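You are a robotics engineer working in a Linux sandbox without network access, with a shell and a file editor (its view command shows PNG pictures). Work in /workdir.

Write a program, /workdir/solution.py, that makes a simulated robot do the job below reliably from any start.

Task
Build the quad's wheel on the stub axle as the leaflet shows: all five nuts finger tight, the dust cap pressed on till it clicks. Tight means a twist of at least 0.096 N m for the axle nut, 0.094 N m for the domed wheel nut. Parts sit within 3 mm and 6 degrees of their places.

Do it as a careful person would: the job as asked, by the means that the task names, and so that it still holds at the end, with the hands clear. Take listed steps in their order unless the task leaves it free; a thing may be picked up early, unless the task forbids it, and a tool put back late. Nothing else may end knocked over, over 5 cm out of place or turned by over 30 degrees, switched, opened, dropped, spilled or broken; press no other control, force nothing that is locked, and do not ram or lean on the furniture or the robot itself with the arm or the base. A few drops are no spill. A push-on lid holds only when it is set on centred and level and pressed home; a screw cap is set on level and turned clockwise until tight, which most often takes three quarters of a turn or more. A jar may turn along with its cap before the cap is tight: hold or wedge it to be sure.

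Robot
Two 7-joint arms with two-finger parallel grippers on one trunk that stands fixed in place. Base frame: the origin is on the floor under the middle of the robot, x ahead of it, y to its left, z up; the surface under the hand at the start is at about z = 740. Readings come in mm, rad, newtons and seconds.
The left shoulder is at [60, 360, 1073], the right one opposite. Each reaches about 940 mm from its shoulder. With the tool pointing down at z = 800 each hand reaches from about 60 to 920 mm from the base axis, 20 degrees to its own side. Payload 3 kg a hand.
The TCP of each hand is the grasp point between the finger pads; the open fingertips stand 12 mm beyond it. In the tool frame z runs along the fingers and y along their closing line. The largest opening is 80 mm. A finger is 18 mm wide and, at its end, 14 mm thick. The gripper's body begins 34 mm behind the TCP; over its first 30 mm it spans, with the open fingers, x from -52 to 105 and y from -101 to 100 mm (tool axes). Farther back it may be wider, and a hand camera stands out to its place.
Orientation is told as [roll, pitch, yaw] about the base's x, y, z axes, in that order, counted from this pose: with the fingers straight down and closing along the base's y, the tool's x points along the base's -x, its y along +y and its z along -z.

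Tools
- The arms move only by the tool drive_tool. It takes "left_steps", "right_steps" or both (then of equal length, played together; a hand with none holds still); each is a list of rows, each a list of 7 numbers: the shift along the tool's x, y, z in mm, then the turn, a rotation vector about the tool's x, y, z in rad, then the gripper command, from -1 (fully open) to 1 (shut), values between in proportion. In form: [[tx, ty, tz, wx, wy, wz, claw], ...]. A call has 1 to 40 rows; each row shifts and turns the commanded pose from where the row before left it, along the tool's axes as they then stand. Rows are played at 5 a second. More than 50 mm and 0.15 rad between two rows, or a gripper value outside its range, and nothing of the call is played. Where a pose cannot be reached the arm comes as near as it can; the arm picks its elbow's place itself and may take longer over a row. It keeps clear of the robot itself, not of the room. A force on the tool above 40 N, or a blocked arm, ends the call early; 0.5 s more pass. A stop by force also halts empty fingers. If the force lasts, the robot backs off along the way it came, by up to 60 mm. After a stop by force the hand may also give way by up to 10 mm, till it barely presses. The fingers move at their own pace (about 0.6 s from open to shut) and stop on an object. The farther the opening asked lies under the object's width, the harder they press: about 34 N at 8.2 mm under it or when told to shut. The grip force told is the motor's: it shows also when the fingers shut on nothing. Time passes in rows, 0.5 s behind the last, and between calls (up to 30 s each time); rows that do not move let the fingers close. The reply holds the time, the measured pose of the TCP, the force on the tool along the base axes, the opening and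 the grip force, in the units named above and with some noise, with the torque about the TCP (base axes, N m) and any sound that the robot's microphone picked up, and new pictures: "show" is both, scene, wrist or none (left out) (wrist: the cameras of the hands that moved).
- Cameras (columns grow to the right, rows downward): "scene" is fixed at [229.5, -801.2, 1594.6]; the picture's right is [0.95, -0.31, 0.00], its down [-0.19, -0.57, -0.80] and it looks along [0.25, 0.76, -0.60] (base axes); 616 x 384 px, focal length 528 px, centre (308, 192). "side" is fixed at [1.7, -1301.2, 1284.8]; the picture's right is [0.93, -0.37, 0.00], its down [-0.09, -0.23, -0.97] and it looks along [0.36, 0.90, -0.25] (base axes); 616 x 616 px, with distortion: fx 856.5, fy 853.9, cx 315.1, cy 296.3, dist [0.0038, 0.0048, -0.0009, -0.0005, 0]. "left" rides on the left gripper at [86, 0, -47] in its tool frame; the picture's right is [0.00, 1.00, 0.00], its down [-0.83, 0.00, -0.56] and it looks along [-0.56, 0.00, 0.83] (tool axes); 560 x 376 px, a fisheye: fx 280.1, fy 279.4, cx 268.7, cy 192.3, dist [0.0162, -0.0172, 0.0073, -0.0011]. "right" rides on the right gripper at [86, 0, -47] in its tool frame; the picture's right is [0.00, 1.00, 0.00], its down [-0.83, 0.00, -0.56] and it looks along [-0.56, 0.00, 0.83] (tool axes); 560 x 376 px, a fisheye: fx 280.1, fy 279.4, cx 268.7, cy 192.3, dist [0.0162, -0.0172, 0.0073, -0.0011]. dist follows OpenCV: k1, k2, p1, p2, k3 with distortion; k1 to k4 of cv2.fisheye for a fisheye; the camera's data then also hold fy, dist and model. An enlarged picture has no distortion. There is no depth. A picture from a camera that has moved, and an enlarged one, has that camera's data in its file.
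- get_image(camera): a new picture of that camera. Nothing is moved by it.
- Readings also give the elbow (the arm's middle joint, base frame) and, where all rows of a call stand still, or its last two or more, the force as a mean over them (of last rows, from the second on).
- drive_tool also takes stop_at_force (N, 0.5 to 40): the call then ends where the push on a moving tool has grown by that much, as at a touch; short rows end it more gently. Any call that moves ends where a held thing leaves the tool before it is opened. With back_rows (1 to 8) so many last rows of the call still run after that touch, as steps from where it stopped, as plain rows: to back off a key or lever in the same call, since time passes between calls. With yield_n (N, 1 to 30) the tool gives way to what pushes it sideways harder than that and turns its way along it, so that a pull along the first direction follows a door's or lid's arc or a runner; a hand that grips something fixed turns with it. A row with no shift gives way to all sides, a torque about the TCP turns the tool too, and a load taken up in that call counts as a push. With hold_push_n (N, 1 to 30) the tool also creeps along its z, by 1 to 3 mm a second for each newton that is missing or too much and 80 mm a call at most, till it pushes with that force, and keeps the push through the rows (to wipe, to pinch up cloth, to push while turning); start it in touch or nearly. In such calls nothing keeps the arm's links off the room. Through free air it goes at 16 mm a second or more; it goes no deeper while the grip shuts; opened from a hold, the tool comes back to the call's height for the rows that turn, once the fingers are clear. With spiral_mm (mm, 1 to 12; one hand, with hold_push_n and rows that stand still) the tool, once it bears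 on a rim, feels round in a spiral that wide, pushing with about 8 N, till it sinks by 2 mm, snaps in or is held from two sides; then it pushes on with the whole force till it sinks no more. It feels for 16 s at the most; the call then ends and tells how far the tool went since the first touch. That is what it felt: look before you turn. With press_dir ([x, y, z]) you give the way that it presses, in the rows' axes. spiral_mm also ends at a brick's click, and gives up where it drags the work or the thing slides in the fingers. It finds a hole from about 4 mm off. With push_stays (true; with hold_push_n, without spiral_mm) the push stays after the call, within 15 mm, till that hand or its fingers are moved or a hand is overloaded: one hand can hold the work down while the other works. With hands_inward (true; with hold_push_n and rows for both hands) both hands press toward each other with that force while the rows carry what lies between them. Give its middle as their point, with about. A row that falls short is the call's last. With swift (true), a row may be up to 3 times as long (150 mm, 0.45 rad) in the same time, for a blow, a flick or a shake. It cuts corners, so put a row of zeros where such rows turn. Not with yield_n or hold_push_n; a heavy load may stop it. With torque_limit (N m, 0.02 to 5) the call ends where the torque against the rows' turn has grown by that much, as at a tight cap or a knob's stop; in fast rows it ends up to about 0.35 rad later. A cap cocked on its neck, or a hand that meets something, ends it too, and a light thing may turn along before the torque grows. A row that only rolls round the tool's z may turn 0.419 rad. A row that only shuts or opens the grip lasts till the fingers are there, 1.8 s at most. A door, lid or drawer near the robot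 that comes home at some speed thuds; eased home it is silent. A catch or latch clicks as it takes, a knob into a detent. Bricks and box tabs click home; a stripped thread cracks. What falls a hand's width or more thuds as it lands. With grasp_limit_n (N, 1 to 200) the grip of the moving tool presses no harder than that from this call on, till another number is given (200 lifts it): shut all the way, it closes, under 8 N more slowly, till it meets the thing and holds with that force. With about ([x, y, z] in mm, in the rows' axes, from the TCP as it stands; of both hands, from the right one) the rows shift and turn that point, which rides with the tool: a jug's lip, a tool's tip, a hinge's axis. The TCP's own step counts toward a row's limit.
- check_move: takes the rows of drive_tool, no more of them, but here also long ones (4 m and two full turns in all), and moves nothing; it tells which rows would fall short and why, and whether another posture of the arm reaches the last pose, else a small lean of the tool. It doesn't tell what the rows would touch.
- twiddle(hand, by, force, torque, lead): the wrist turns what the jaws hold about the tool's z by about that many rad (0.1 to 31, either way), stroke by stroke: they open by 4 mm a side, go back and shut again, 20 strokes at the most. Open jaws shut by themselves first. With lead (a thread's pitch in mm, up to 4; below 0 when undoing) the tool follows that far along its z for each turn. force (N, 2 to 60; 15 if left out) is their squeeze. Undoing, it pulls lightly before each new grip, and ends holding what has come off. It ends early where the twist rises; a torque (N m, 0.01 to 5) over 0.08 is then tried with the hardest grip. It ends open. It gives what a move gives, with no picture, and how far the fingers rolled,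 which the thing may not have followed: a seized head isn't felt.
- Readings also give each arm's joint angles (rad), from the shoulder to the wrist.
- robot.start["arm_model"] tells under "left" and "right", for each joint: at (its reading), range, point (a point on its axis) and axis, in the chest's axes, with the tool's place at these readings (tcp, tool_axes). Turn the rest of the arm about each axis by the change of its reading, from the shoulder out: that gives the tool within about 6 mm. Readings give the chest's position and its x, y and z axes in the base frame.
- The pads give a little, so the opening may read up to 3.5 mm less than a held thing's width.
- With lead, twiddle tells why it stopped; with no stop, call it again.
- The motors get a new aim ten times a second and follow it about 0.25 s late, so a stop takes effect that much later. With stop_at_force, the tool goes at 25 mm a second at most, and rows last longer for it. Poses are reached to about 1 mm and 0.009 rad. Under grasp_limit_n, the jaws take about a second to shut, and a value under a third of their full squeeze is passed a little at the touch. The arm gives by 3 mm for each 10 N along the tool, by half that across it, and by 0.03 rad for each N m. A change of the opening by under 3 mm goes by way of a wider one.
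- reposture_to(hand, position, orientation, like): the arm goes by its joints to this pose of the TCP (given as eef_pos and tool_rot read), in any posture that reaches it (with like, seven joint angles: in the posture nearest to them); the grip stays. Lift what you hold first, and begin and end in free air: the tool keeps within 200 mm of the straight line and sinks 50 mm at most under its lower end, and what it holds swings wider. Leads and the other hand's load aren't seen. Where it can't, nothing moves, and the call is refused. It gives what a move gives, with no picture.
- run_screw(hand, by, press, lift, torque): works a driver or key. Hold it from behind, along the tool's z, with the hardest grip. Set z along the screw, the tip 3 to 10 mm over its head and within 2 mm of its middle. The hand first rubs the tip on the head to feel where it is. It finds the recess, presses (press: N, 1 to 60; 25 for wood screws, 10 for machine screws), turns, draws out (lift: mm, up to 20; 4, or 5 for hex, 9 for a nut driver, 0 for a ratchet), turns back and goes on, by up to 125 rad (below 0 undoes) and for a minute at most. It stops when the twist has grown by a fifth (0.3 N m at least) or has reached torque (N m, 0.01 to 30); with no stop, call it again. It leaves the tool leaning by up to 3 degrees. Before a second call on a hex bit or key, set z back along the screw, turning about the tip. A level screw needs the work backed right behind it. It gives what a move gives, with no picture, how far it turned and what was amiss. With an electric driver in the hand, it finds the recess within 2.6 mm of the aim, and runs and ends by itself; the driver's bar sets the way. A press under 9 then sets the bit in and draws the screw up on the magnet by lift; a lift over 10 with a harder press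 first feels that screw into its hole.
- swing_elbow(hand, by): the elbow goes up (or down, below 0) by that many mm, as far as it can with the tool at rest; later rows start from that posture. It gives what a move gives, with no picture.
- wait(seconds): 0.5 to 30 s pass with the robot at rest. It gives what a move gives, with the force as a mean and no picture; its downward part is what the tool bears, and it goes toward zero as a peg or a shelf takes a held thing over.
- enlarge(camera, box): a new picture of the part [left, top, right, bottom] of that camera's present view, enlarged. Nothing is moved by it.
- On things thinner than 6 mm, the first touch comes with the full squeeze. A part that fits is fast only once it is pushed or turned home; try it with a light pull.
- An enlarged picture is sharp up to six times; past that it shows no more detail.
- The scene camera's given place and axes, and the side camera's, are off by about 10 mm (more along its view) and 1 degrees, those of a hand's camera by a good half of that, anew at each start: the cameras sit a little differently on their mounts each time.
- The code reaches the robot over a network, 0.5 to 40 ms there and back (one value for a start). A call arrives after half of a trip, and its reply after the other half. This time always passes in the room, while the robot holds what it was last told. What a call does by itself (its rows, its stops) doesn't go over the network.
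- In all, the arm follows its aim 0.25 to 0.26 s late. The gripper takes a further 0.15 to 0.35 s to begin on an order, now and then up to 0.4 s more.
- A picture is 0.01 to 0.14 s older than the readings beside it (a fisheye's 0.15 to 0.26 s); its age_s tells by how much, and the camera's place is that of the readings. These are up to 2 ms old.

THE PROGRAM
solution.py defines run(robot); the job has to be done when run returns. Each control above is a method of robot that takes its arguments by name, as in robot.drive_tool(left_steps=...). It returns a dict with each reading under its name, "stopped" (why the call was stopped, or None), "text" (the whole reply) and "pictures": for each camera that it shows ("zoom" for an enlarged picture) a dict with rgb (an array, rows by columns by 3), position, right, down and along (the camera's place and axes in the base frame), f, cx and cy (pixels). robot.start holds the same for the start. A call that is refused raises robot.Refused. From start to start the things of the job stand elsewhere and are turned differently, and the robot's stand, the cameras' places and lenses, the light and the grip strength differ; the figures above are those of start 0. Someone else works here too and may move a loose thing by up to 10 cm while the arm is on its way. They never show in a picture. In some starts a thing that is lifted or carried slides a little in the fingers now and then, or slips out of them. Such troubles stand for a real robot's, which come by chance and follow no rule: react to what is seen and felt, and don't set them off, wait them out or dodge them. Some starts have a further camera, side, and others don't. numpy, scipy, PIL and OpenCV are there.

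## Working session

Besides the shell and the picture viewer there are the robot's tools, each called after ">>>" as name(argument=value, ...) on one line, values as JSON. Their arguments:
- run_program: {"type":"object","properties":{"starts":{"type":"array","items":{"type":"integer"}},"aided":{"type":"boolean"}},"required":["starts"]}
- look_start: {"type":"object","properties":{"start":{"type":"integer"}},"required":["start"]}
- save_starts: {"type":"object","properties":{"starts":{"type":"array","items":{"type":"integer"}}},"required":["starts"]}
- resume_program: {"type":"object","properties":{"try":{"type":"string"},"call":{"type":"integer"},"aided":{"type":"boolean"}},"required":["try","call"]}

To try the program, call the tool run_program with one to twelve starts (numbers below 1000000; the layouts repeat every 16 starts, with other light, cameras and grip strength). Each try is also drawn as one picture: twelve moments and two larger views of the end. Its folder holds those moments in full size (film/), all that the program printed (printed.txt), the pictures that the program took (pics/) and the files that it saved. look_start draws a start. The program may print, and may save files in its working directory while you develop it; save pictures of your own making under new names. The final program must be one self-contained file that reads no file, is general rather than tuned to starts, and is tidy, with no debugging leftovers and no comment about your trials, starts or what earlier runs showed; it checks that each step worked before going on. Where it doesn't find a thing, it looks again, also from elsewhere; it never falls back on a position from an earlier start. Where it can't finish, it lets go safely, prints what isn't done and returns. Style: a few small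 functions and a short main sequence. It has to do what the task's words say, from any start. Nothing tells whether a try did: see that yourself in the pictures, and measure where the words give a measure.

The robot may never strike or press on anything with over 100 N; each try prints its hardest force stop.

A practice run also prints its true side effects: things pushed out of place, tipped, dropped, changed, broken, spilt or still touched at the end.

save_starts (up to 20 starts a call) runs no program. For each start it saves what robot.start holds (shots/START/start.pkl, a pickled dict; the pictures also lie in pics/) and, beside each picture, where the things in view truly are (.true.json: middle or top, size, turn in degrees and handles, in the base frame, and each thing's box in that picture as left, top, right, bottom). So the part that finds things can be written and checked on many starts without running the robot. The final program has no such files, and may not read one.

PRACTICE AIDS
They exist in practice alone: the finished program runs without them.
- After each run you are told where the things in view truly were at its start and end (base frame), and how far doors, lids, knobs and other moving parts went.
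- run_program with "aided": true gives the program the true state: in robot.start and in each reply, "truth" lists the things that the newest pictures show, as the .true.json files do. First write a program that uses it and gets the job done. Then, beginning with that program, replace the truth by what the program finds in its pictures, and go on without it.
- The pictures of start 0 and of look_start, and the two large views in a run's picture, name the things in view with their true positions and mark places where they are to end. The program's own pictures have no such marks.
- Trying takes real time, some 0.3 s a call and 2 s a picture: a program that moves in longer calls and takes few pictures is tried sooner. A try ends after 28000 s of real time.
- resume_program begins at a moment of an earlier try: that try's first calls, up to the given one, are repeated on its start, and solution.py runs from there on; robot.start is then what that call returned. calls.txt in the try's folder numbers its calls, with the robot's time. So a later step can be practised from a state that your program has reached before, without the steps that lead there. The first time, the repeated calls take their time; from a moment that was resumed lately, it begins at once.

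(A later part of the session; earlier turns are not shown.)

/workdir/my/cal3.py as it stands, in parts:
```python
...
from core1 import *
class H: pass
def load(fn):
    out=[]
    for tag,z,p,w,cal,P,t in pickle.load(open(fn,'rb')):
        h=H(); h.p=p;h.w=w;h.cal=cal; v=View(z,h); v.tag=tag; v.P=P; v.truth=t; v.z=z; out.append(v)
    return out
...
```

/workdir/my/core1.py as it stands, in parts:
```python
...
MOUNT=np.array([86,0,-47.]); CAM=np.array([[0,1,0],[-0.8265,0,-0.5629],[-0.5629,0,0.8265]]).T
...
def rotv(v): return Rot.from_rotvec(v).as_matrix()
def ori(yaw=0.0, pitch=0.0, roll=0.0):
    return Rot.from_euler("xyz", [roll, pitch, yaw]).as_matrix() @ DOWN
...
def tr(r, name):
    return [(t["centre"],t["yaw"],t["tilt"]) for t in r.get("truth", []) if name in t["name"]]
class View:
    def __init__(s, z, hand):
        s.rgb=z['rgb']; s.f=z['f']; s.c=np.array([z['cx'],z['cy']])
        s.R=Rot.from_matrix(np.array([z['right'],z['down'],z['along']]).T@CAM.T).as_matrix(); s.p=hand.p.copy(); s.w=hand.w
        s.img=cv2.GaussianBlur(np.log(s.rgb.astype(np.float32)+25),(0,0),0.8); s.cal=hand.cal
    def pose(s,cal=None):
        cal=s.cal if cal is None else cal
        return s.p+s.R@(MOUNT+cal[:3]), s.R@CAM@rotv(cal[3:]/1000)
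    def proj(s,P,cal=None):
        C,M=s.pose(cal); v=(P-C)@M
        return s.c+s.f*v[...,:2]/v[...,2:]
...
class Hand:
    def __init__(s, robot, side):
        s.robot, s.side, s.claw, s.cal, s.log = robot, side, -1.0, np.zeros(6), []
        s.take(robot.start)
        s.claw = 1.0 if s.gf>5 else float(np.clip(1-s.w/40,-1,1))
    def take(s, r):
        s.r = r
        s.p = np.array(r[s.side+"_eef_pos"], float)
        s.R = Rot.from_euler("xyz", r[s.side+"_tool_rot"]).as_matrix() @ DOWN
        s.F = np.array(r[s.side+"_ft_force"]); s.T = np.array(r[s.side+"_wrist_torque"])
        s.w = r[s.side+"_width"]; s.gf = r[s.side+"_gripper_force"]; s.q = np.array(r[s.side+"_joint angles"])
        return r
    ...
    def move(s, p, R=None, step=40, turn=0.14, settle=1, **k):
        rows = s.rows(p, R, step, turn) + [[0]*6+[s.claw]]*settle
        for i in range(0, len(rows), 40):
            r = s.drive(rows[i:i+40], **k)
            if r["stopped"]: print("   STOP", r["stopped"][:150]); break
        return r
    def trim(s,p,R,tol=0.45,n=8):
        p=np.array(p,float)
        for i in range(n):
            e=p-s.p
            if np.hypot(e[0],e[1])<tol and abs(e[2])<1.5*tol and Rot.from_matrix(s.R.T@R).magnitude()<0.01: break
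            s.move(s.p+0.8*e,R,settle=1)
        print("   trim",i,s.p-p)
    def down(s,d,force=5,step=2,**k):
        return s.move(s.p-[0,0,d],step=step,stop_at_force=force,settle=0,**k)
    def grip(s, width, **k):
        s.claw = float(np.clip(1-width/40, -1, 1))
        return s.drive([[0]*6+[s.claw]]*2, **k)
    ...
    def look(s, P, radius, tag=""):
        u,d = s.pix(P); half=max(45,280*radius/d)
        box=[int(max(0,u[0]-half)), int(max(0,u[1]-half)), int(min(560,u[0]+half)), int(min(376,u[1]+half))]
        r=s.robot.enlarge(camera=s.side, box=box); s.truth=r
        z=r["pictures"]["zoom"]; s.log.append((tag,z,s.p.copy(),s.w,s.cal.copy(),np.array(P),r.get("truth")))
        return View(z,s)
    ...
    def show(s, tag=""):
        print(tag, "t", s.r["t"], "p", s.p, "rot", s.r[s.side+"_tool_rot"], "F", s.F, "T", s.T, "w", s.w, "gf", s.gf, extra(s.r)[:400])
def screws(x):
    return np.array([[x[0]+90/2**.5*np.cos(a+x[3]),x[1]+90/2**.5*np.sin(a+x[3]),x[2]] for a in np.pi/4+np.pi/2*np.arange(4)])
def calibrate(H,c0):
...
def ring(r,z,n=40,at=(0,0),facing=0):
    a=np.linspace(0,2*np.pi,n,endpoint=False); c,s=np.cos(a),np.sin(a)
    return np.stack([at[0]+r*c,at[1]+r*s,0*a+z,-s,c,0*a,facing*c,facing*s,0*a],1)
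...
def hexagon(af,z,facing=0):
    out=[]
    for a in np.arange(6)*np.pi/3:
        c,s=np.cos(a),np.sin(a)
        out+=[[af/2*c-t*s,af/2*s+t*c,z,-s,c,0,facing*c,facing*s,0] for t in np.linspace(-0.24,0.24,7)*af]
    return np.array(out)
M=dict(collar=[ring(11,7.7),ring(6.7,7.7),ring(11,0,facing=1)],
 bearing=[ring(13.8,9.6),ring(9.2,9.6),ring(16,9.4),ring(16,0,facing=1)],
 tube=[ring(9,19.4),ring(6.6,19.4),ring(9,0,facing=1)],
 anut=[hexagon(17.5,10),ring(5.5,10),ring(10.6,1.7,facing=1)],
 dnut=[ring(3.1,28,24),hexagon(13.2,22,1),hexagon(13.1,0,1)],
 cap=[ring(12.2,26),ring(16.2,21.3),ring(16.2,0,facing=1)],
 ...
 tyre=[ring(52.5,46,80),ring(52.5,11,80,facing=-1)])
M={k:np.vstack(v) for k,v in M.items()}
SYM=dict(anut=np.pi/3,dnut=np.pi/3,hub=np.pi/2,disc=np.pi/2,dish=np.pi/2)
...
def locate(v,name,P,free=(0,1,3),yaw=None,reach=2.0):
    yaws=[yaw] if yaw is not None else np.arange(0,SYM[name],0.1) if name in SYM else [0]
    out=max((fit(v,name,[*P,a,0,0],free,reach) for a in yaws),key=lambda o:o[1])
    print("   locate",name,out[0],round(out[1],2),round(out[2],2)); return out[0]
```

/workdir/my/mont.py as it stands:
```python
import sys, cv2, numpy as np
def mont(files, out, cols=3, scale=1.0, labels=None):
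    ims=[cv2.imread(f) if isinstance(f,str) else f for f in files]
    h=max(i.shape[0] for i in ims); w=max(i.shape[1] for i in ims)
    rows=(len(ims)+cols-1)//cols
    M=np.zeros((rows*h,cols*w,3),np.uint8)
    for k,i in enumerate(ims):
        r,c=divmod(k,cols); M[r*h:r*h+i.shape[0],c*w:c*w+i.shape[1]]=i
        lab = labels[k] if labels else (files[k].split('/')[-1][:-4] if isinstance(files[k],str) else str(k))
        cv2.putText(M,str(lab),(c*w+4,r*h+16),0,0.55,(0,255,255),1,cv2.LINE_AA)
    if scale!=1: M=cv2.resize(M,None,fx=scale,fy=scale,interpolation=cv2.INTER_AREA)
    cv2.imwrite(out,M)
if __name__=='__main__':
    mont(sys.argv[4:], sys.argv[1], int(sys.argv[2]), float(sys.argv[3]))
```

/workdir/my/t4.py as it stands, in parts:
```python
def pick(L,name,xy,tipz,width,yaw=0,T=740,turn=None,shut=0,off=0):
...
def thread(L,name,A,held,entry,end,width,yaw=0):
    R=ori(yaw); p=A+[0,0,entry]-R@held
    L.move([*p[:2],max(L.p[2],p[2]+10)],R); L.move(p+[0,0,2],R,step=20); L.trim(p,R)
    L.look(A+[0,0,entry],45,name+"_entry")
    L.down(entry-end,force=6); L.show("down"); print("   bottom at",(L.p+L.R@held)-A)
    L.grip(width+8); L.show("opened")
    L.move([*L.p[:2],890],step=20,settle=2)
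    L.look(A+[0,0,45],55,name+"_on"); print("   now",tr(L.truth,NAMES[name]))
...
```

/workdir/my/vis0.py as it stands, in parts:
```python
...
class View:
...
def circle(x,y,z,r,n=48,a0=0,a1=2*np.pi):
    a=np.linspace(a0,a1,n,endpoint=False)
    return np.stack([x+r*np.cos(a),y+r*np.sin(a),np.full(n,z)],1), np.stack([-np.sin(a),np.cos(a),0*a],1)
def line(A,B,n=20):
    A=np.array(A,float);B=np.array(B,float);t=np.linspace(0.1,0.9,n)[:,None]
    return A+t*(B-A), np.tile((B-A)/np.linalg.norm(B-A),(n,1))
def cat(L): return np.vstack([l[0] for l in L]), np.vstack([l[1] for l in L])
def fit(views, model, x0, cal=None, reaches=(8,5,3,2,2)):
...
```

```bash
cd /workdir; cat > my/cal4.py <<'EOF'
import sys; sys.path.insert(0,'my')
from cal3 import *
V=load('runs/008_start0/log.pkl'); x0,O=pickle.load(open('my/cal3.pkl','rb'))
F=[v.f for v in V]; C=[v.c.copy() for v in V]; P0=[v.p.copy() for v in V]; R0=[v.R.copy() for v in V]
def run(free,names):
    def res(y):
        x=y[:10]; ex=np.zeros(14); ex[free]=y[10:]
        S=screws(x[6:10]); S[:,:2]=x[6:8]+(S[:,:2]-x[6:8])*(1+ex[0]/90); out=[]
        for k,(js,us) in enumerate(O):
            v=V[k]; v.f=F[k]*(1+ex[1]/100); v.c=C[k]+ex[2:4]*F[k]/280; v.R=rotv(ex[4:7]/1000)@R0[k]
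            v.p=P0[k]+(P0[k]-[640,245,900])*ex[7:10]/1000
            u=v.proj(S[js],x[:6]); u[:,1]=v.c[1]+(u[:,1]-v.c[1])*(1+ex[10]/100)
            out.append((u-us).ravel())
        return np.concatenate(out)
    s=least_squares(res,np.r_[x0,np.zeros(len(free))],loss='soft_l1',f_scale=0.5); print(names,s.x,s.fun.std().round(3)); return s
run([],'none'); run([0],'side'); run([1],'f'); run([0,1],'side f'); run([0,1,10],'side f fy'); run([0,1,2,3],'side f c'); s=run([0,1,4,5,6],'side f R'); run([0,1,7,8,9],'side f scale')
s=run([0,1],'side f')
i=0
for k,(js,us) in enumerate(O[:14]): print(k,s.fun[i:i+2*len(js)]); i+=2*len(js)
EOF
python3 my/cal4.py
```

```text
none [ -0.45  -2.29  -1.28  -1.71  -7.37   4.23 638.08 244.74 753.01   0.  ] 0.682
side [ -3.19  -2.27   3.14  -2.49  -7.28   4.43 638.08 244.73 753.32  -0.    -1.95] 0.546
f [ -2.67  -2.33   2.46  -2.85  -7.34   3.85 638.08 244.73 753.09   0.    -1.81] 0.576
side f [ -3.19  -2.27   3.15  -2.5   -7.29   4.42 638.08 244.73 753.31  -0.    -1.91  -0.05] 0.546
side f fy [ -3.2   -2.27   3.15  -2.49  -7.28   4.42 638.08 244.73 753.31  -0.    -1.91  -0.05  -0.01] 0.546
side f c [ -3.18  -2.26   3.13  -3.69  -7.94   4.46 638.08 244.73 753.32  -0.    -2.01   0.06  -0.18   0.34] 0.545
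side f R [ -3.26  -2.06   3.07  -2.01  -8.09   5.05 638.12 245.12 753.31  -0.    -2.06   0.13   2.05  -0.21  -0.04] 0.464
side f scale [ -2.3   -2.3    3.17  -3.66  -7.22   4.38 638.06 244.73 751.72   0.    -1.06  -0.1   10.44  11.26   7.59] 0.535
side f [ -3.19  -2.27   3.15  -2.5   -7.29   4.42 638.08 244.73 753.31  -0.    -1.91  -0.05] 0.546
0 [0.16 0.47 0.12 0.26 0.   0.14 0.02 0.2 ]
1 [-0.32 -0.59 -0.24 -0.41  0.08 -0.46 -0.1  -0.7 ]
2 [ 0.3  -0.37 -0.1  -0.67 -0.03 -0.3 ]
3 [-0.16 -0.2  -0.42 -0.27 -0.21 -0.1 ]
4 [-0.42 -0.33 -0.63 -0.71 -0.68 -0.98 -0.49 -0.59]
5 [0.31 0.28 0.28 0.39 0.47 0.28 0.44 0.18]
6 [-0.19 -0.46 -0.3  -0.39 -0.54 -0.75 -0.22 -0.74]
7 [ 0.33 -0.15  0.26 -0.06  0.21  0.1   0.42  0.05]
8 [-0.14  0.35  0.15  0.28 -0.16 -0.04 -0.4  -0.14]
9 [0.49 0.72 0.57 0.71 0.47 0.81 0.86 1.  ]
10 [ 0.05  0.4   0.18  0.65  0.12  0.01  0.16 -0.24]
11 [0.07 0.47 0.09 0.51 0.02 0.35 0.13 0.31]
12 [ 0.21 -0.11  0.16 -0.36  0.25 -0.28]
13 [-0.06 -0.35 -0.08 -0.3  -0.05 -0.14  0.08 -0.3 ]
```

```bash
cd /workdir; sed -i 's#90/2\*\*.5#88/2**.5#g' my/core1.py; cat > my/cal5.py <<'EOF'
import sys; sys.path.insert(0,'my')
from cal3 import *
V=load('runs/008_start0/log.pkl'); x0,O=pickle.load(open('my/cal3.pkl','rb'))
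P0=[v.p.copy() for v in V]; R0=[v.R.copy() for v in V]
Pp=[v.z['position']-v.R@MOUNT for v in V]
d=np.array(Pp)-np.array(P0); print(d.mean(0),d.std(0))
dt=np.array([R.T@(e-d.mean(0)) for R,e in zip(R0,d)]); print(dt.mean(0),dt.std(0))
def run(P,free,idx=range(36),quiet=False):
    def res(y):
        x=y[:10]; ex=np.zeros(3); ex[free]=y[10:]; S=screws(x[6:10]); out=[]
        for k in idx:
            js,us=O[k]; v=V[k]; v.R=rotv(ex/1000)@R0[k]; v.p=P[k]
            out.append((v.proj(S[js],x[:6])-us).ravel()*760/v.f*np.linalg.norm(v.pose()[0]-S[0])/230)
        return np.concatenate(out+[x[:6]/np.r_[5,5,5,9,9,9]*0.4,y[10:]/3*0.4])
    s=least_squares(res,np.r_[x0,np.zeros(len(free))],loss='soft_l1',f_scale=0.7)
    if not quiet: print(s.x,s.fun.std().round(3))
    return s.x
Pm=[(a+b-d.mean(0))/2 for a,b in zip(P0,Pp)]
for P in (P0,Pp,Pm):
    run(P,[]); full=run(P,[0,1])
np.save('my/cal_full.npy',full)
def tcp(x): 
    v=(np.array([0,0,10.])-MOUNT-x[:3])@CAM@rotv(x[3:6]/1000); return v
rng=np.random.default_rng(0)
for n in (4,5,6,8,10):
  for free in ([],[0,1]):
    E=[]
    for t in range(25):
        idx=[6*(i%6)+j for i,j in zip(rng.permutation(6).tolist()*2,(rng.permutation(6).tolist()+rng.permutation(6).tolist())[:n])]
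        x=run(Pm,free,idx,True); E.append(np.r_[tcp(x)-tcp(full),x[6:9]-full[6:9]])
    print(n,free,np.sqrt((np.array(E)**2).mean(0)))
EOF
python3 my/cal5.py
```

```text
[-0.16 -0.85  0.26] [0.2  0.26 0.16]
[-0.19  0.02 -0.08] [0.18 0.18 0.16]
[ -3.23  -2.28   3.25  -2.63  -7.23   4.33 638.09 244.74 753.34   0.  ] 0.697
[ -3.31  -2.06   3.19  -2.17  -8.06   4.8  638.12 245.11 753.33  -0.     2.    -0.18] 0.606
[ -3.23  -2.2    3.56  -1.75  -7.69   4.91 637.87 243.86 753.21  -0.  ] 0.622
[ -3.15  -2.02   3.62  -2.14  -8.38   5.43 637.84 244.18 753.2   -0.     1.72   0.17] 0.551
[ -3.23  -2.24   3.41  -2.16  -7.44   4.51 638.05 244.73 753.14  -0.  ] 0.604
[ -3.22  -2.05   3.41  -2.19  -8.2    5.03 638.06 245.07 753.14  -0.     1.85  -0.01] 0.518
4 [] [0.44 0.42 0.34 0.16 0.37 0.4 ]
4 [0, 1] [0.35 0.33 0.28 0.21 0.25 0.31]
5 [] [0.28 0.29 0.14 0.09 0.35 0.17]
5 [0, 1] [0.26 0.33 0.23 0.19 0.25 0.29]
6 [] [0.31 0.36 0.22 0.08 0.34 0.22]
6 [0, 1] [0.22 0.23 0.14 0.19 0.26 0.17]
8 [] [0.25 0.29 0.14 0.08 0.38 0.16]
8 [0, 1] [0.19 0.26 0.17 0.19 0.19 0.16]
10 [] [0.22 0.16 0.11 0.04 0.34 0.12]
10 [0, 1] [0.17 0.17 0.15 0.16 0.2  0.15]
```

```bash
cd /workdir; cat > my/geo3.py <<'EOF'
import sys; sys.path.insert(0,'my')
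import vis0
from vis0 import *
from mont import mont
np.set_printoptions(precision=2,suppress=True,linewidth=150)
full=np.load('my/cal_full.npy'); B=Rot.from_rotvec([full[10]/1000,full[11]/1000,0]).as_matrix()
def mk(z,p):
    v=View(z); R=B@v.M@N.T; v.M=R@N; v.C=p+R@(MOUNT+full[:3]); v.cal=np.r_[0,0,0,full[3:6]]; return v
D=pickle.load(open('runs/004_start0/data.pkl','rb')); G={}
for d in D:
    if d[0]!='hand': G.setdefault(d[0],[]).append(mk(d[3],d[1]))
pos=dict(plate=(638.06,245.07),collar=(431,367.6),bearing=(528,333.5),anut=(734,197),cap=(758,278),dish=(534,94.7),disc=(722,74),tyre=(678,509),tube=(490.4,541),dnut=(612,-50),hub=(741,-82))
guess=dict(plate=[(825,4),(759.5,14),(808,5.9)],collar=[(747.7,10.8),(747.7,6.6),(740,10.8)],bearing=[(749.6,13.5),(749.6,9),(749.4,15.8),(740,16)],anut=[(750,5.3),(741.7,10.4)],cap=[(766,12),(761.3,16),(740,16)],
 dish=[(762,64),(762,49.3),(741,21.2),(742,48.5)],disc=[(762,21.4),(761,51),(740,64),(743,51)],tyre=[(786,51.5),(788,65.5),(751,51.5)],tube=[(759.4,8.9),(759.4,6.5),(740,8.9)],dnut=[(768,3)],hub=[(775,42.6),(784.5,16.3),(785,20),(784.3,20.8),(770,42.6),(770,16.3),(770,12.1)])
def four(c,R,a,z,r,n=16): return cat([circle(c[0]+R*np.cos(a+k*np.pi/2),c[1]+R*np.sin(a+k*np.pi/2),z,r,n) for k in range(4)])
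def hexa(x,y,z,af,a): 
    P=[[x+af/3**.5*np.cos(a+k*np.pi/3),y+af/3**.5*np.sin(a+k*np.pi/3),z] for k in range(7)]
    return cat([line(P[k],P[k+1],8) for k in range(6)])
for k in G:
    V=G[k]; s=''
    for i,(z,r) in enumerate(guess[k]):
        if i==0: x,m,n=fit(V,lambda x,v:circle(*x),[*pos[k],z,r],reaches=(6,4,3,2)); c=x[:2]; s+=str(c)
        else: y,m,n=fit(V,lambda x,v:circle(*c,*x),[z,r],reaches=(4,3,2)); x=np.r_[c,y]
        s+=f' (r{x[3]:.2f} z{x[2]-740:.2f} {m:.1f}/{n})'
    print(k,s)
    if k in('hub','dish','disc'):
        print('    ',fit(V,lambda x,v:four(x[:2],*x[2:]),[*c,33,*dict(hub=(1.01,793,3),dish=(3.61,742,4.7),disc=(1.15,762,4.7))[k]],reaches=(6,4,3,2)))
    if k=='anut': print('    ',fit(V,lambda x,v:hexa(*x),[*c,750,17.1,1.11]))
    if k=='dnut': print('    ',fit(V,lambda x,v:hexa(*x),[*c,762,13,0.5]))
EOF
python3 my/geo3.py
cat > my/show1.py <<'EOF'
import sys; sys.path.insert(0,'my')
from cal3 import *
from mont import mont
V=load(sys.argv[1]); sel=[v for v in V if any(s in v.tag for s in sys.argv[2].split(','))]
mont([np.clip(v.rgb[...,::-1]*1.4,0,255).astype(np.uint8) for v in sel],'my/m1.png',int(sys.argv[3]),float(sys.argv[4]),labels=[v.tag for v in sel])
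EOF
python3 my/show1.py runs/007_start0/log.pkl collar_,bearing_,tube_ 6 0.5
```

```text
plate [638.03 245.1 ] (r3.96 z83.94 0.3/426) (r13.84 z19.32 0.6/358) (r5.41 z68.33 0.7/333)
collar [431.37 367.8 ] (r10.98 z7.27 0.5/99) (r6.38 z7.30 0.4/98) (r10.97 z0.08 0.8/57)
bearing [527.49 333.28] (r13.44 z9.71 0.6/94) (r8.92 z9.84 0.5/92) (r15.91 z9.79 0.5/94) (r15.68 z0.34 0.7/52)
anut [733.56 197.07] (r5.33 z10.22 0.2/95) (r10.48 z1.81 0.2/66)
     (array([733.54, 197.06, 750.23,  17.01,   1.11]), np.float64(0.17317600015938195), 95)
cap [758.27 278.18] (r11.89 z25.30 0.4/53) (r15.88 z20.96 0.4/62) (r15.83 z0.57 0.7/39)
dish [534.57  94.96] (r64.03 z22.00 0.2/100) (r49.47 z22.06 0.3/93) (r21.10 z0.83 0.5/95) (r48.58 z1.96 0.1/57)
     (array([534.51,  95.01,  33.07,   3.61, 741.05,   4.06]), np.float64(0.5780526397442072), 117)
disc [722.11  74.38] (r21.46 z22.42 0.2/96) (r50.81 z20.73 0.2/97) (r63.70 z0.26 0.1/69) (r50.82 z3.15 0.2/50)
     (array([722.19,  74.41,  32.9 ,   1.15, 762.64,   4.68]), np.float64(0.1291347923800299), 133)
tyre [678.07 509.58] (r51.70 z45.38 0.1/92) (r65.97 z47.79 0.3/84) (r51.65 z11.44 0.2/63)
tube [490.38 540.81] (r8.94 z19.69 0.3/95) (r6.43 z19.64 0.3/87) (r8.86 z0.41 0.5/55)
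dnut [611.7  -49.79] (r3.00 z27.89 0.3/90)
     (array([611.55, -49.93, 762.17,  12.86,   0.44]), np.float64(0.45696789592705306), 68)
hub [740.78 -81.34] (r42.69 z34.91 0.3/115) (r16.27 z44.45 0.4/120) (r19.88 z45.49 0.2/117) (r20.81 z44.42 0.4/106) (r42.70 z30.10 0.3/83) (r16.86 z29.78 0.9/78) (r11.93 z30.28 0.8/95)
     (array([740.9 , -81.48,  32.87,   1.01, 793.33,   2.95]), np.float64(0.20548991834657), 166)
```

View /workdir/my/m1.png

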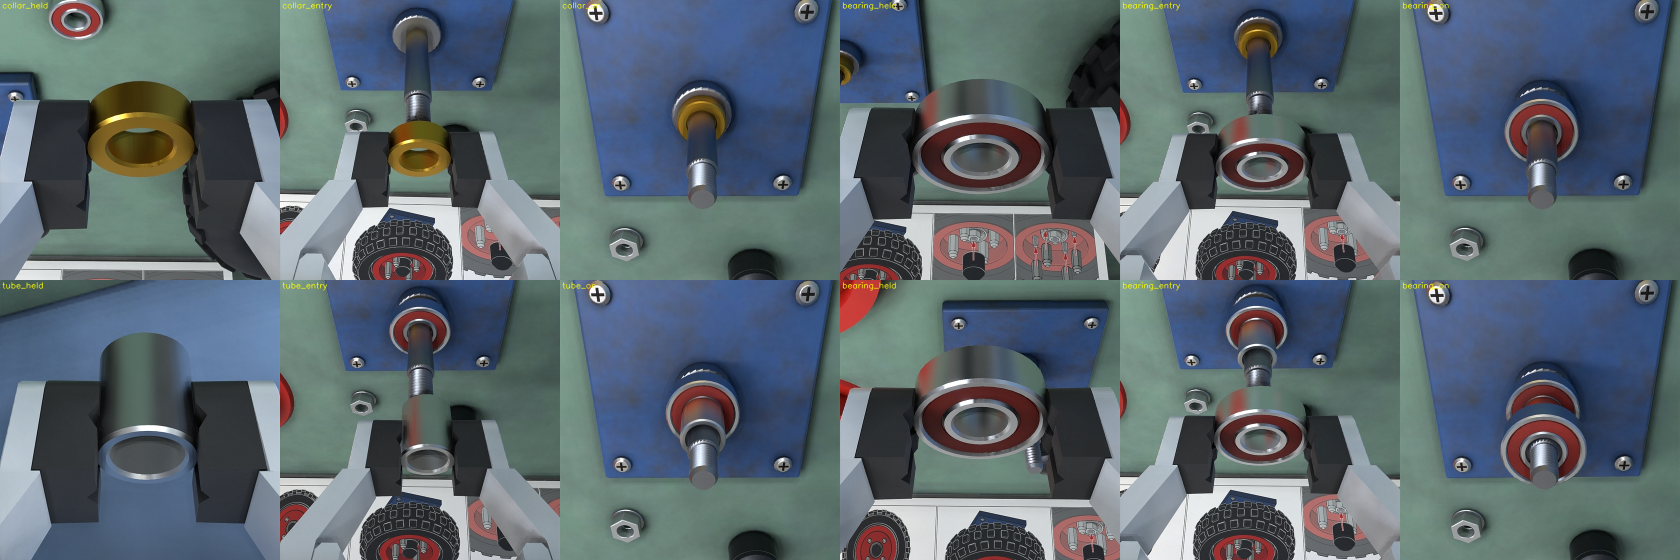

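```bash
cd /workdir; python3 - <<'EOF'
import re
s=open('my/core1.py').read()
a=s.index('M=dict(collar'); b=s.index('M={k:np.vstack')
s=s[:a]+'''M=dict(collar=[ring(11,7.4),ring(6.4,7.4),ring(11,0.1,facing=1)],
 bearing=[ring(13.45,9.75),ring(8.9,9.75),ring(15.9,9.7),ring(15.8,0.2,facing=1)],
 tube=[ring(8.95,19.6),ring(6.45,19.6),ring(8.9,0.3,facing=1)],
 anut=[hexagon(17,10),ring(5.33,10),ring(10.45,1.8,facing=1)],
 dnut=[ring(3,28,24),hexagon(13,22,1),hexagon(13,0,1)],
 cap=[ring(11.9,25.6),ring(15.9,21),ring(15.9,0.3,facing=1)],
 hub=[ring(42.7,35,60),ring(16.3,44.5),ring(20.8,44.5),four(3,53.1)],
 disc=[ring(21.45,22.2),ring(50.8,20.7,facing=1),four(4.65,22.2),ring(63.8,0.2,facing=1)],
 dish=[ring(64,22,60),ring(49.45,22),ring(21.2,1),four(4.5,1.5)],
 tyre=[ring(51.7,45.4,80),ring(51.7,11.4,80,facing=-1)])
'''+s[b:]
s=s.replace('33.65','33.0')
s=s.replace("s.p=hand.p.copy(); s.w=hand.w","s.p=hand.p.copy(); s.w=hand.w; s.R=rotv(hand.bias)@s.R")
s=s.replace("s.take(robot.start)\n","s.take(robot.start); s.bias=np.zeros(3)\n")
open('my/core1.py','w').write(s)
s=open('my/cal3.py').read().replace("class H: pass","class H: bias=np.array([0.00185,0,0])"); open('my/cal3.py','w').write(s)
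s=open('my/t4.py').read(); a=s.index('def run(')
s=s[:a].replace("L.look(A+[0,0,entry],45,name+\"_entry\")\n    ","")
open('my/steps1.py','w').write(s+'''
def setup(robot):
    L = Hand(robot, "left"); Rr = Hand(robot, "right")
    L.cal=np.array([-3.22,-2.05,3.41,-2.19,-8.2,5.03]); L.bias=np.array([0.00185,0,0])
    return L,Rr,np.array([638.06,245.07,740])
''')
EOF
cat > my/t6.py <<'EOF'
def run(robot):
    L,Rr,A=setup(robot)
    try:
        R=ori(np.radians(13)); Rr.grip(58); Rr.move([741,-82,900],R); Rr.move([741,-82,792],R,step=15); Rr.trim([741,-82,789],R); Rr.grip(0); Rr.show("hub R")
        Rr.move([741,-82,810],R,step=10); Rr.move([680,-40,810],R,step=15); Rr.down(25); Rr.show("set"); Rr.grip(58); Rr.move([680,-40,950],R); Rr.move([500,-300,1050], ori())
        h=pick(L,"collar",(431,367),1.5,22); thread(L,"collar",A,h,87,41,22)
        h=pick(L,"bearing",(528,333),1.5,32); thread(L,"bearing",A,h,87,41,32)
        h=pick(L,"tube",(490,541),13,18,yaw=1.0); thread(L,"tube",A,h,87,37,18)
        L.move([500,300,950],ori())
        h=pick(L,"hub",(680,-40),37,42,yaw=0,turn=np.pi/4); thread(L,"hub",A,h,87,26,42)
        h=pick(L,"bearing",(492,210),5,32); thread(L,"bearing",A,h,87,66,32)
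        h=pick(L,"anut",(734,197),5.5,17,turn=0)
        R=ori(); p=A+[0,0,87]-R@h
        L.move([*p[:2],890],R); L.move(p+[0,0,2],R,step=20); L.trim(p,R)
        L.down(12,force=4,step=1); L.show("down"); print("   bottom at",(L.p+L.R@h)-A)
    finally:
        pickle.dump(L.log,open("log.pkl","wb"))
EOF
cat my/core1.py my/steps1.py my/t6.py > solution.py
```

```text
(no output)
```

>>> run_program(starts=[0], aided=true)

```text
start 0: the program ran to its end; ended at 208 s after 167 calls; force stops 1, the hardest at 42 N; side effects: none; picture: runs/009_start0/film.png
truly, at the start (base frame, mm): brass collar middle [431.0, 367.0, 744.0], turned 159.0 degrees; distance tube middle [490.0, 541.0, 750.0], turned -158.0 degrees; wheel bearing middle [492.0, 210.0, 745.0], turned -63.0 degrees; wheel bearing middle [528.0, 333.0, 745.0], turned 34.0 degrees; wheel hub middle [741.0, -82.0, 766.0], turned 13.0 degrees; red rim half middle [722.0, 75.0, 751.0], turned -69.0 degrees; red rim half middle [534.0, 95.0, 751.0], turned 162.0 degrees; knobbly tyre middle [678.0, 509.0, 769.0], turned -23.0 degrees; axle nut middle [734.0, 197.0, 745.0], turned -86.0 degrees; domed wheel nut middle [454.0, -18.0, 754.0], turned -3.0 degrees; domed wheel nut middle [519.0, -107.0, 754.0], turned 13.0 degrees; domed wheel nut middle [449.0, -57.0, 754.0], turned -112.0 degrees; domed wheel nut middle [612.0, -50.0, 754.0], turned 119.0 degrees; black dust cap middle [758.0, 278.0, 753.0], turned -7.0 degrees; copper-wound armature middle [698.0, -187.0, 809.0], turned -90.0 degrees; brass brush holder middle [521.0, -162.0, 747.0], turned 5.0 degrees
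truly, at the end (base frame, mm): brass collar middle [638.0, 245.0, 764.0], turned 177.0 degrees; distance tube middle [638.0, 245.0, 788.0], turned 145.0 degrees; wheel bearing middle [638.0, 245.0, 803.0], turned -56.0 degrees; wheel bearing middle [638.0, 245.0, 773.0], turned 32.0 degrees; wheel hub middle [638.0, 246.0, 794.0], turned 4.0 degrees; red rim half middle [722.0, 75.0, 751.0], turned -69.0 degrees; red rim half middle [534.0, 95.0, 751.0], turned 162.0 degrees; knobbly tyre middle [678.0, 509.0, 769.0], turned -23.0 degrees; axle nut middle [731.0, 196.0, 745.0], turned -84.0 degrees; domed wheel nut middle [454.0, -18.0, 754.0], turned -3.0 degrees; domed wheel nut middle [519.0, -107.0, 754.0], turned 13.0 degrees; domed wheel nut middle [449.0, -57.0, 754.0], turned -112.0 degrees; domed wheel nut middle [612.0, -50.0, 754.0], turned 119.0 degrees; black dust cap middle [758.0, 278.0, 753.0], turned -7.0 degrees; motor bearing middle [458.0, -332.0, 745.0], turned -90.0 degrees; wheel leaflet middle [959.0, 250.0, 873.0], turned -92.0 degrees
  0.  ] 0.93 0.31
   trim 6 [-0.15  0.24 -0.1 ]
gripped t 166.5 p [491.9 211.6 756.6] rot [-0.002, 0.0, 0.005] F [0.3 0.5 0.4] T [0.03 0.   0.  ] w 30.2 gf 34.1 
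lifted t 169.1 p [491.3 210.2 894.3] rot [-0.002, 0.0, 0.005] F [ 0.7 -0.3 -0.6] T [0.01 0.01 0.02] w 30.2 gf 33.4 
   locate bearing [491.84 210.37 877.39   0.     0.     0.  ] 0.76 0.36
   in hand [-0.54  0.2  16.91] [([492.0, 210.0, 882.0], -63.0, 0), ([638.0, 245.0, 773.0], 30.0, 0), ([458.0, -332.0, 745.0], -90.0, 0)] [491.3 210.2 894.3]
   trim 5 [-0.02 -0.07 -0.41]
   STOP stopped in row 11 (left hand): the force on the tool changed by as much as was asked; the commanded pose now lies on the row's line, as far along as t
down t 179.5 p [637.7 245.7 825.2] rot [0.002, -0.002, -0.002] F [ 0.2 -0.3  0.3] T [0.01 0.   0.03] w 30.2 gf 33.5 stopped in row 11 (left hand): the force on the tool changed by as much as was asked; the commanded pose now lies on the row's line, as far along as the tool got
   bottom at [ 0.22  0.86 68.3 ]
opened t 180.8 p [637.6 245.7 825.2] rot [0.0, -0.002, -0.002] F [ 0.3 -0.4  0.9] T [-0.03  0.    0.03] w 40.2 gf 0.1 
   now [([639.0, 245.0, 808.0], -60.0, 10), ([638.0, 245.0, 773.0], 30.0, 0), ([458.0, -332.0, 745.0], -90.0, 0)]
   locate anut [734.   196.99 740.     0.59   0.     0.  ] 1.0 0.3
   trim 7 [ 1.7  -0.89  4.  ]
gripped t 199.2 p [736.4 197.4 762.5] rot [0.004, 0.012, -0.455] F [ 0.1 -0.9  4. ] T [0.14 0.19 0.08] w 0.0 gf 25.6 stops so far: 1, the hardest at 42 N | stopped in row 2 (left hand): the force on the tool passed its limit at 42 N (the readings are from after the stop); the commanded pose is now the measured one
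lifted t 201.8 p [737.4 200.  894.5] rot [0.002, -0.004, -0.457] F [0.5 0.5 0.5] T [0.   0.   0.01] w 0.0 gf 25.1 stops so far: 1, the hardest at 42 N
   locate anut [734.31 203.4  878.     0.38   0.     0.  ] 0.56 3.58
   in hand [ 4.34  1.65 16.48] [([731.0, 196.0, 745.0], -84.0, 0)] [737.4 200.  894.5]
   trim 0 [-0.1  -0.42  0.52]
   STOP stopped in row 11 (left hand): the force on the tool changed by as much as was asked; the commanded pose now lies on the row's line, as far along as t
down t 208.3 p [642.  242.9 836.3] rot [0.005, 0.002, -0.004] F [ 0.2 -0.1  0.3] T [ 0.01 -0.02 -0.04] w 0.0 gf 25.6 stops so far: 1, the hardest at 42 N | stopped in row 11 (left hand): the force on the tool changed by as much as was asked; the commanded pose now lies on the row's line, as far along as the tool got
   bottom at [-0.43 -0.42 79.83]
```

```bash
cd /workdir; head -n 45 runs/009_start0/printed.txt | cut -c1-170 | grep -v "lifted\|opened"; tail -n 2 runs/009_start0/calls.txt
```

```text
   trim 3 [-0.1  0.4 -0.5]
hub R t 10.2 p [741.2 -81.5 788.7] rot [0.0, 0.01, 0.232] F [-0.2 -0.1  0. ] T [0.06 0.02 0.  ] w 40.4 gf 33.9 
   STOP stopped in row 13 (right hand): the force on the tool changed by as much as was asked; the commanded pose now lies on the row's line, as far along as 
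set t 16.5 p [679.3 -38.7 788.5] rot [-0.002, 0.0, 0.229] F [-0.8  0.9 -2.6] T [ 0.02  0.03 -0.04] w 40.4 gf 33.9 stopped in row 13 (right hand): the force on the tool ch
   locate collar [431.18 367.83 740.     0.     0.     0.  ] 0.98 0.27
   trim 1 [ 0.22 -0.33  0.4 ]
gripped t 32.1 p [431.6 368.  753.8] rot [0.0, 0.0, 0.0] F [-0.2 -0.4 -0.2] T [0.01 0.   0.  ] w 20.2 gf 34.3 
   locate collar [434.97 369.71 873.99   0.     0.     0.  ] 0.85 0.53
   in hand [-1.67  0.21 14.71] [([433.0, 370.0, 879.0], 160.0, 0)] [433.3 369.5 888.7]
   trim 3 [ 0.21 -0.06 -0.41]
   STOP stopped in row 14 (left hand): the force on the tool changed by as much as was asked; the commanded pose now lies on the row's line, as far along as t
down t 44.3 p [636.7 244.  821.5] rot [0.002, -0.007, 0.002] F [ 1.2  0.3 -0.1] T [-0.04  0.    0.  ] w 20.2 gf 33.9 stopped in row 14 (left hand): the force on the tool 
   bottom at [ 0.41 -0.83 66.8 ]
   now [([638.0, 245.0, 764.0], 176.0, 0)]
   locate bearing [527.48 333.32 740.     0.     0.     0.  ] 0.94 0.31
   trim 5 [-0.08 -0.32  0.5 ]
gripped t 60.5 p [527.4 332.9 754. ] rot [0.005, -0.001, -0.002] F [-0.2 -0.3 -0.1] T [ 0.   -0.02 -0.01] w 30.6 gf 34.4 
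   locate bearing [527.01 334.8  878.84   0.     0.     0.  ] 0.78 0.29
   in hand [-0.6   0.12 14.36] [([492.0, 210.0, 745.0], -63.0, 0), ([527.0, 335.0, 884.0], 33.0, 0), ([458.0, -332.0, 745.0], -90.0, 0)] [526.4 334.6 893.2]
   trim 7 [-0.26 -0.25 -0.46]
down t 77.6 p [637.8 244.8 795.1] rot [-0.002, 0.002, -0.002] F [-0.1  0.1 -0.6] T [-0.04 -0.01 -0.02] w 30.6 gf 33.7 
   bottom at [ 0.31 -0.18 40.74]
   now [([492.0, 210.0, 745.0], -63.0, 0), ([638.0, 245.0, 773.0], 33.0, 0), ([458.0, -332.0, 745.0], -90.0, 0)]
   locate tube [489.97 540.91 740.     0.     0.     0.  ] 0.94 0.39
   trim 7 [-0.67  0.09  0.7 ]
gripped t 97.2 p [489.9 540.6 765.5] rot [0.0, -0.005, 0.995] F [ 0.1 -0.5  0. ] T [ 0.03  0.02 -0.02] w 16.8 gf 33.9 
   locate tube [490.65 545.78 860.02   0.     0.     0.  ] 0.92 0.61
   in hand [-2.1   0.2  26.69] [([490.0, 545.0, 871.0], -158.0, 1)] [489.6 543.8 886.7]
   trim 3 [-0.06  0.33  0.21]
down t 113.2 p [637.  245.2 804.7] rot [0.002, 0.002, -0.004] F [ 2.2 -1.  -1. ] T [-0.02 -0.07  0.  ] w 16.8 gf 34.1 
   bottom at [ 0.99  0.37 38.  ]
   now [([638.0, 245.0, 788.0], 145.0, 0)]
   locate hub [678.46 -38.66 740.     1.     0.     0.  ] 0.76 0.33
   trim 1 [0.24 0.06 0.4 ]
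gripped t 130.1 p [678.6 -38.7 789.4] rot [-0.002, 0.003, 0.213] F [ 0.2 -0.9 -1.3] T [-0.04  0.    0.02] w 40.3 gf 33.7 
   locate hub [679.01 -38.08 841.16   1.01   0.     0.  ] 0.76 0.67
   in hand [ 0.11  0.28 49.44] [([680.0, -38.0, 868.0], 13.0, 0)] [679.3 -38.2 890.6]
   trim 7 [-0.17 -0.29 -0.24]
166 205.5 s drive_tool
167 208.3 s drive_tool
```

```bash
cd /workdir; python3 my/show1.py runs/009_start0/log.pkl hub_,bearing_on,anut 3 0.8; grep -n "t 18[0-9]\|18[0-9]\.[0-9] s" runs/009_start0/calls.txt; grep -A4 "down t 14" runs/009_start0/printed.txt | cut -c1-200
```

```text
143:143 180.8 s drive_tool
144:144 182.5 s drive_tool
145:145 182.5 s enlarge
146:146 183.4 s drive_tool
147:147 184.5 s drive_tool
148:148 186.0 s drive_tool
149:149 187.3 s drive_tool
150:150 187.3 s enlarge
151:151 189.4 s drive_tool
down t 149.0 p [638.8 245.1 817.2] rot [0.006, -0.002, -0.005] F [0.7 0.  0.8] T [ 0.04 -0.01 -0.01] w 40.3 gf 33.8 
   bottom at [ 0.73  0.61 27.77]
opened t 150.3 p [638.8 244.9 815.2] rot [0.006, -0.002, -0.005] F [ 0.1  0.1 -0.3] T [0.   0.01 0.03] w 50.4 gf 0.1 
   now [([639.0, 246.0, 794.0], 0.0, 0)]
   locate bearing [491.75 210.46 740.     0.     0.     0.  ] 0.93 0.31
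```

View /workdir/my/m1.png

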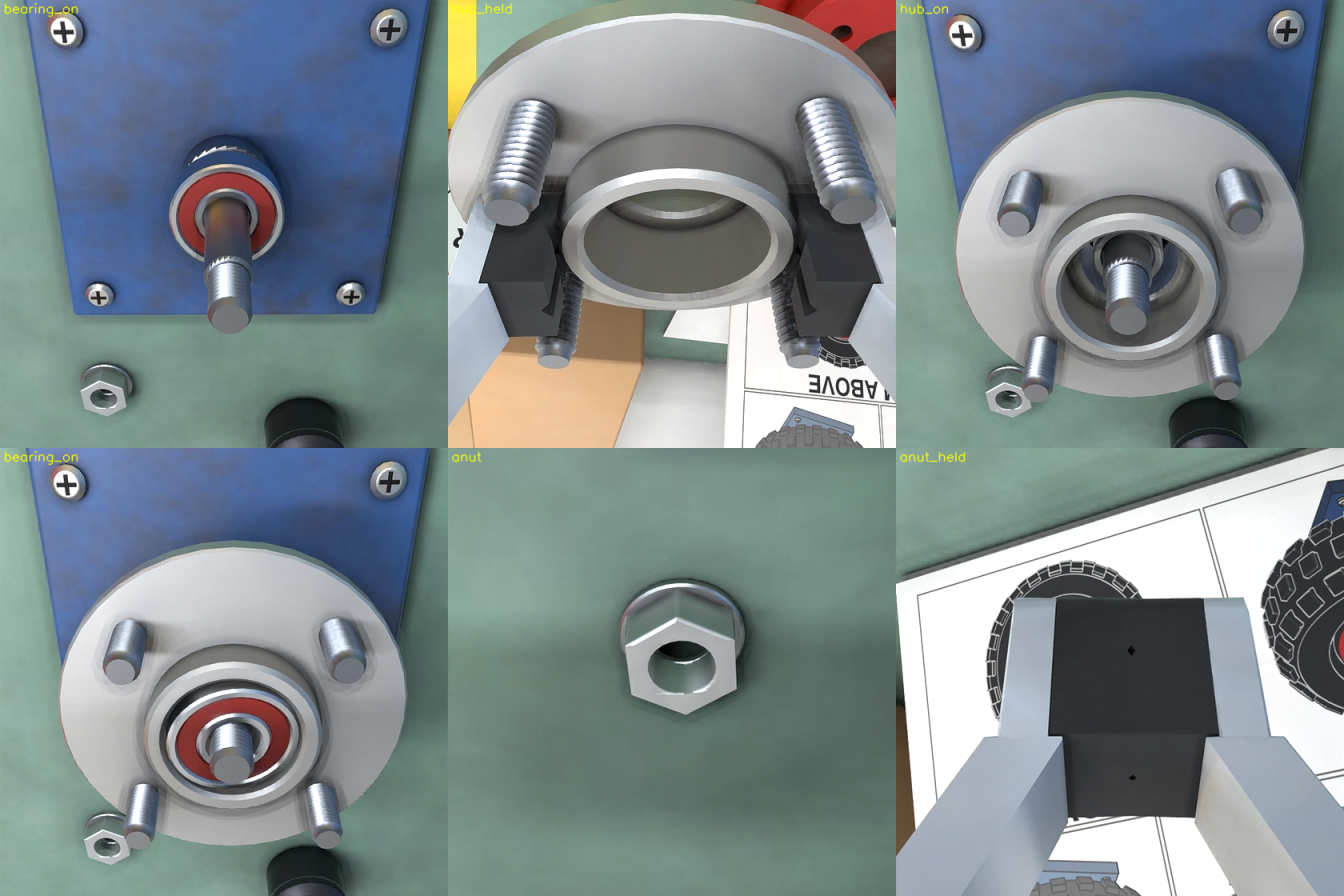

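```bash
cd /workdir; cat > my/t7.py <<'EOF'
def run(robot):
    L,Rr,A=setup(robot)
    try:
        v=L.look(A+[0,0,60],55,"a"); x=locate(v,"hub",A+[0,0,28]); print(x[:3]-A)
        R=ori(x[3]-np.pi/4); L.grip(54); L.move(A+[0,0,100],R); L.trim(A+[0,0,78],R); L.grip(0); L.show("hub gripped")
        for d in ([1,0,0],[0,1,0],[-1,0,0],[0,-1,0],[0,0,0]):
            L.move(A+[0,0,78]+d,R); L.show(str(d)); print(tr(L.r,"bearing"))
            L.look(A+[0,0,60],40,"w"); print(tr(L.truth,"wheel bearing"),tr(L.truth,"hub"))
        L.grip(54); L.move(A+[0,0,150],ori(),settle=2)
        v=L.look(A+[0,0,60],55,"a"); x=locate(v,"hub",A+[0,0,28]); print(x[:3]-A)
        L.grip(32); L.move([734,197,890],ori(0.2)); L.move([734,197,765],ori(0.2),step=15,stop_at_force=8); L.trim([734,197,757.5],ori(0.2)); L.grip(0); L.show("nut")
        h=np.array([0,0,L.p[2]-740])
        L.move(L.p+[0,0,100],step=20)
        R=ori(); p=A+[0,0,87]-R@h
        L.move([*p[:2],890],R); L.move(p+[0,0,2],R,step=20); L.trim(p,R); L.look(L.p-[0,0,10],20,"nut")
        L.down(12,force=4,step=1); L.show("down"); print("   bottom at",(L.p+L.R@h)-A)
        for i in range(3):
            L.take(robot.twiddle(hand="left",by=6.28,lead=1.5,torque=0.15)); L.show("tw"); L.look(L.p-[0,0,10],25,"tw"); print(tr(L.truth,"axle nut"),tr(L.truth,"hub"))
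    finally:
        pickle.dump(L.log,open("log.pkl","wb"))
EOF
cat my/core1.py my/steps1.py my/t7.py > solution.py
```

```text
(no output)
```

>>> resume_program(try="009_start0", call=145, aided=true)

```text
start 0: the program ran to its end; ended at 305 s after 47 calls; force stops 1, the hardest at 40 N; side effects: none; picture: runs/010_start0/film.png
truly, at the start (base frame, mm): brass collar middle [431.0, 367.0, 744.0], turned 159.0 degrees; distance tube middle [490.0, 541.0, 750.0], turned -158.0 degrees; wheel bearing middle [492.0, 210.0, 745.0], turned -63.0 degrees; wheel bearing middle [528.0, 333.0, 745.0], turned 34.0 degrees; wheel hub middle [741.0, -82.0, 766.0], turned 13.0 degrees; red rim half middle [722.0, 75.0, 751.0], turned -69.0 degrees; red rim half middle [534.0, 95.0, 751.0], turned 162.0 degrees; knobbly tyre middle [678.0, 509.0, 769.0], turned -23.0 degrees; axle nut middle [734.0, 197.0, 745.0], turned -86.0 degrees; domed wheel nut middle [454.0, -18.0, 754.0], turned -3.0 degrees; domed wheel nut middle [519.0, -107.0, 754.0], turned 13.0 degrees; domed wheel nut middle [449.0, -57.0, 754.0], turned -112.0 degrees; domed wheel nut middle [612.0, -50.0, 754.0], turned 119.0 degrees; black dust cap middle [758.0, 278.0, 753.0], turned -7.0 degrees; copper-wound armature middle [698.0, -187.0, 809.0], turned -90.0 degrees; brass brush holder middle [521.0, -162.0, 747.0], turned 5.0 degrees
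truly, at the end (base frame, mm): brass collar middle [638.0, 245.0, 764.0], turned 155.0 degrees; distance tube middle [490.0, 541.0, 750.0], turned -158.0 degrees; wheel bearing middle [492.0, 210.0, 745.0], turned -63.0 degrees; wheel bearing middle [638.0, 245.0, 773.0], turned 35.0 degrees; wheel hub middle [679.0, -39.0, 766.0], turned 13.0 degrees; red rim half middle [722.0, 75.0, 751.0], turned -69.0 degrees; red rim half middle [534.0, 95.0, 751.0], turned 162.0 degrees; knobbly tyre middle [678.0, 509.0, 769.0], turned -23.0 degrees; axle nut middle [638.0, 245.0, 818.0], turned -90.0 degrees; domed wheel nut middle [454.0, -18.0, 754.0], turned -3.0 degrees; domed wheel nut middle [519.0, -107.0, 754.0], turned 13.0 degrees; domed wheel nut middle [449.0, -57.0, 754.0], turned -112.0 degrees; domed wheel nut middle [612.0, -50.0, 754.0], turned 119.0 degrees; black dust cap middle [758.0, 278.0, 753.0], turned -7.0 degrees; motor bearing middle [458.0, -332.0, 745.0], turned -90.0 degrees; brown brush plate middle [553.0, -307.0, 744.0], turned -80.0 degrees
 ([638.0, 245.0, 773.0], 35.0, 0), ([458.0, -332.0, 745.0], -90.0, 0)]
[([492.0, 210.0, 745.0], -63.0, 0), ([638.0, 245.0, 773.0], 35.0, 0)] [([679.0, -39.0, 766.0], 13.0, 0)]
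[0, -1, 0] t 194.2 p [637.9 245.2 817.6] rot [-0.002, -0.003, -0.705] F [-0.6  0.3  0.9] T [ 0.12 -0.07  0.3 ] w 11.8 gf 34.3 stops so far: 1, the hardest at 40 N
[([492.0, 210.0, 745.0], -63.0, 0), ([638.0, 245.0, 773.0], 35.0, 0), ([458.0, -332.0, 745.0], -90.0, 0)]
[([492.0, 210.0, 745.0], -63.0, 0), ([638.0, 245.0, 773.0], 35.0, 0)] [([679.0, -39.0, 766.0], 13.0, 0)]
[0, 0, 0] t 195.9 p [637.9 245.1 817.7] rot [0.004, 0.0, -0.703] F [ 0.3 -0.2 -3.4] T [-0.08  0.16  0.  ] w 11.8 gf 34.1 stops so far: 1, the hardest at 40 N
[([492.0, 210.0, 745.0], -63.0, 0), ([638.0, 245.0, 773.0], 35.0, 0), ([458.0, -332.0, 745.0], -90.0, 0)]
[([492.0, 210.0, 745.0], -63.0, 0), ([638.0, 245.0, 773.0], 35.0, 0)] [([679.0, -39.0, 766.0], 13.0, 0)]
   locate hub [639.4  245.21 768.     0.57   0.     0.  ] 0.18 0.63
[ 1.34  0.14 28.  ]
   trim 7 [-0.1 -0.1 -1. ]
nut t 219.0 p [733.8 196.9 756.4] rot [-0.008, -0.002, 0.208] F [0.7 0.2 0.2] T [ 0.03 -0.02  0.  ] w 16.1 gf 34.1 stops so far: 1, the hardest at 40 N
   trim 4 [-0.16 -0.37 -0.2 ]
   STOP stopped in row 11 (left hand): the force on the tool changed by as much as was asked; the commanded pose now lies on the row's line, as far along as t
down t 229.6 p [638.1 244.9 834.2] rot [0.0, -0.004, 0.004] F [ 2.8 -1.5  0. ] T [-0.02 -0.03 -0.04] w 16.0 gf 33.4 stops so far: 1, the hardest at 40 N | stopped in row 11 (left hand): the force on the tool changed by as much as was asked; the commanded pose now lies on the row's line, as far along as the tool got
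   bottom at [ 0.11 -0.17 77.8 ]
tw t 248.6 p [637.7 245.  832.5] rot [-0.002, 0.0, -3.141] F [ 0.5  0.2 -1.4] T [-0.01  0.    0.01] w 26.5 gf 0.2 stops so far: 1, the hardest at 40 N | fingers rolled: 6.283 | strokes: 3
[([638.0, 245.0, 821.0], -90.0, 0)] [([679.0, -39.0, 766.0], 13.0, 0)]
tw t 276.9 p [637.5 244.8 830.8] rot [-0.002, 0.004, -3.134] F [0.2 0.4 0.1] T [ 0.   -0.02 -0.01] w 26.7 gf 0.0 stops so far: 1, the hardest at 40 N | fingers rolled: 6.283 | strokes: 3
[([638.0, 245.0, 820.0], -90.0, 0)] [([679.0, -39.0, 766.0], 13.0, 0)]
tw t 305.2 p [638.1 245.  828.9] rot [-0.002, 0.007, -3.138] F [-0.9  0.  -0.4] T [0.01 0.01 0.04] w 26.8 gf 0.0 stops so far: 1, the hardest at 40 N | fingers rolled: 6.283 | strokes: 3
[([638.0, 245.0, 818.0], -90.0, 0)] [([679.0, -39.0, 766.0], 13.0, 0)]
```

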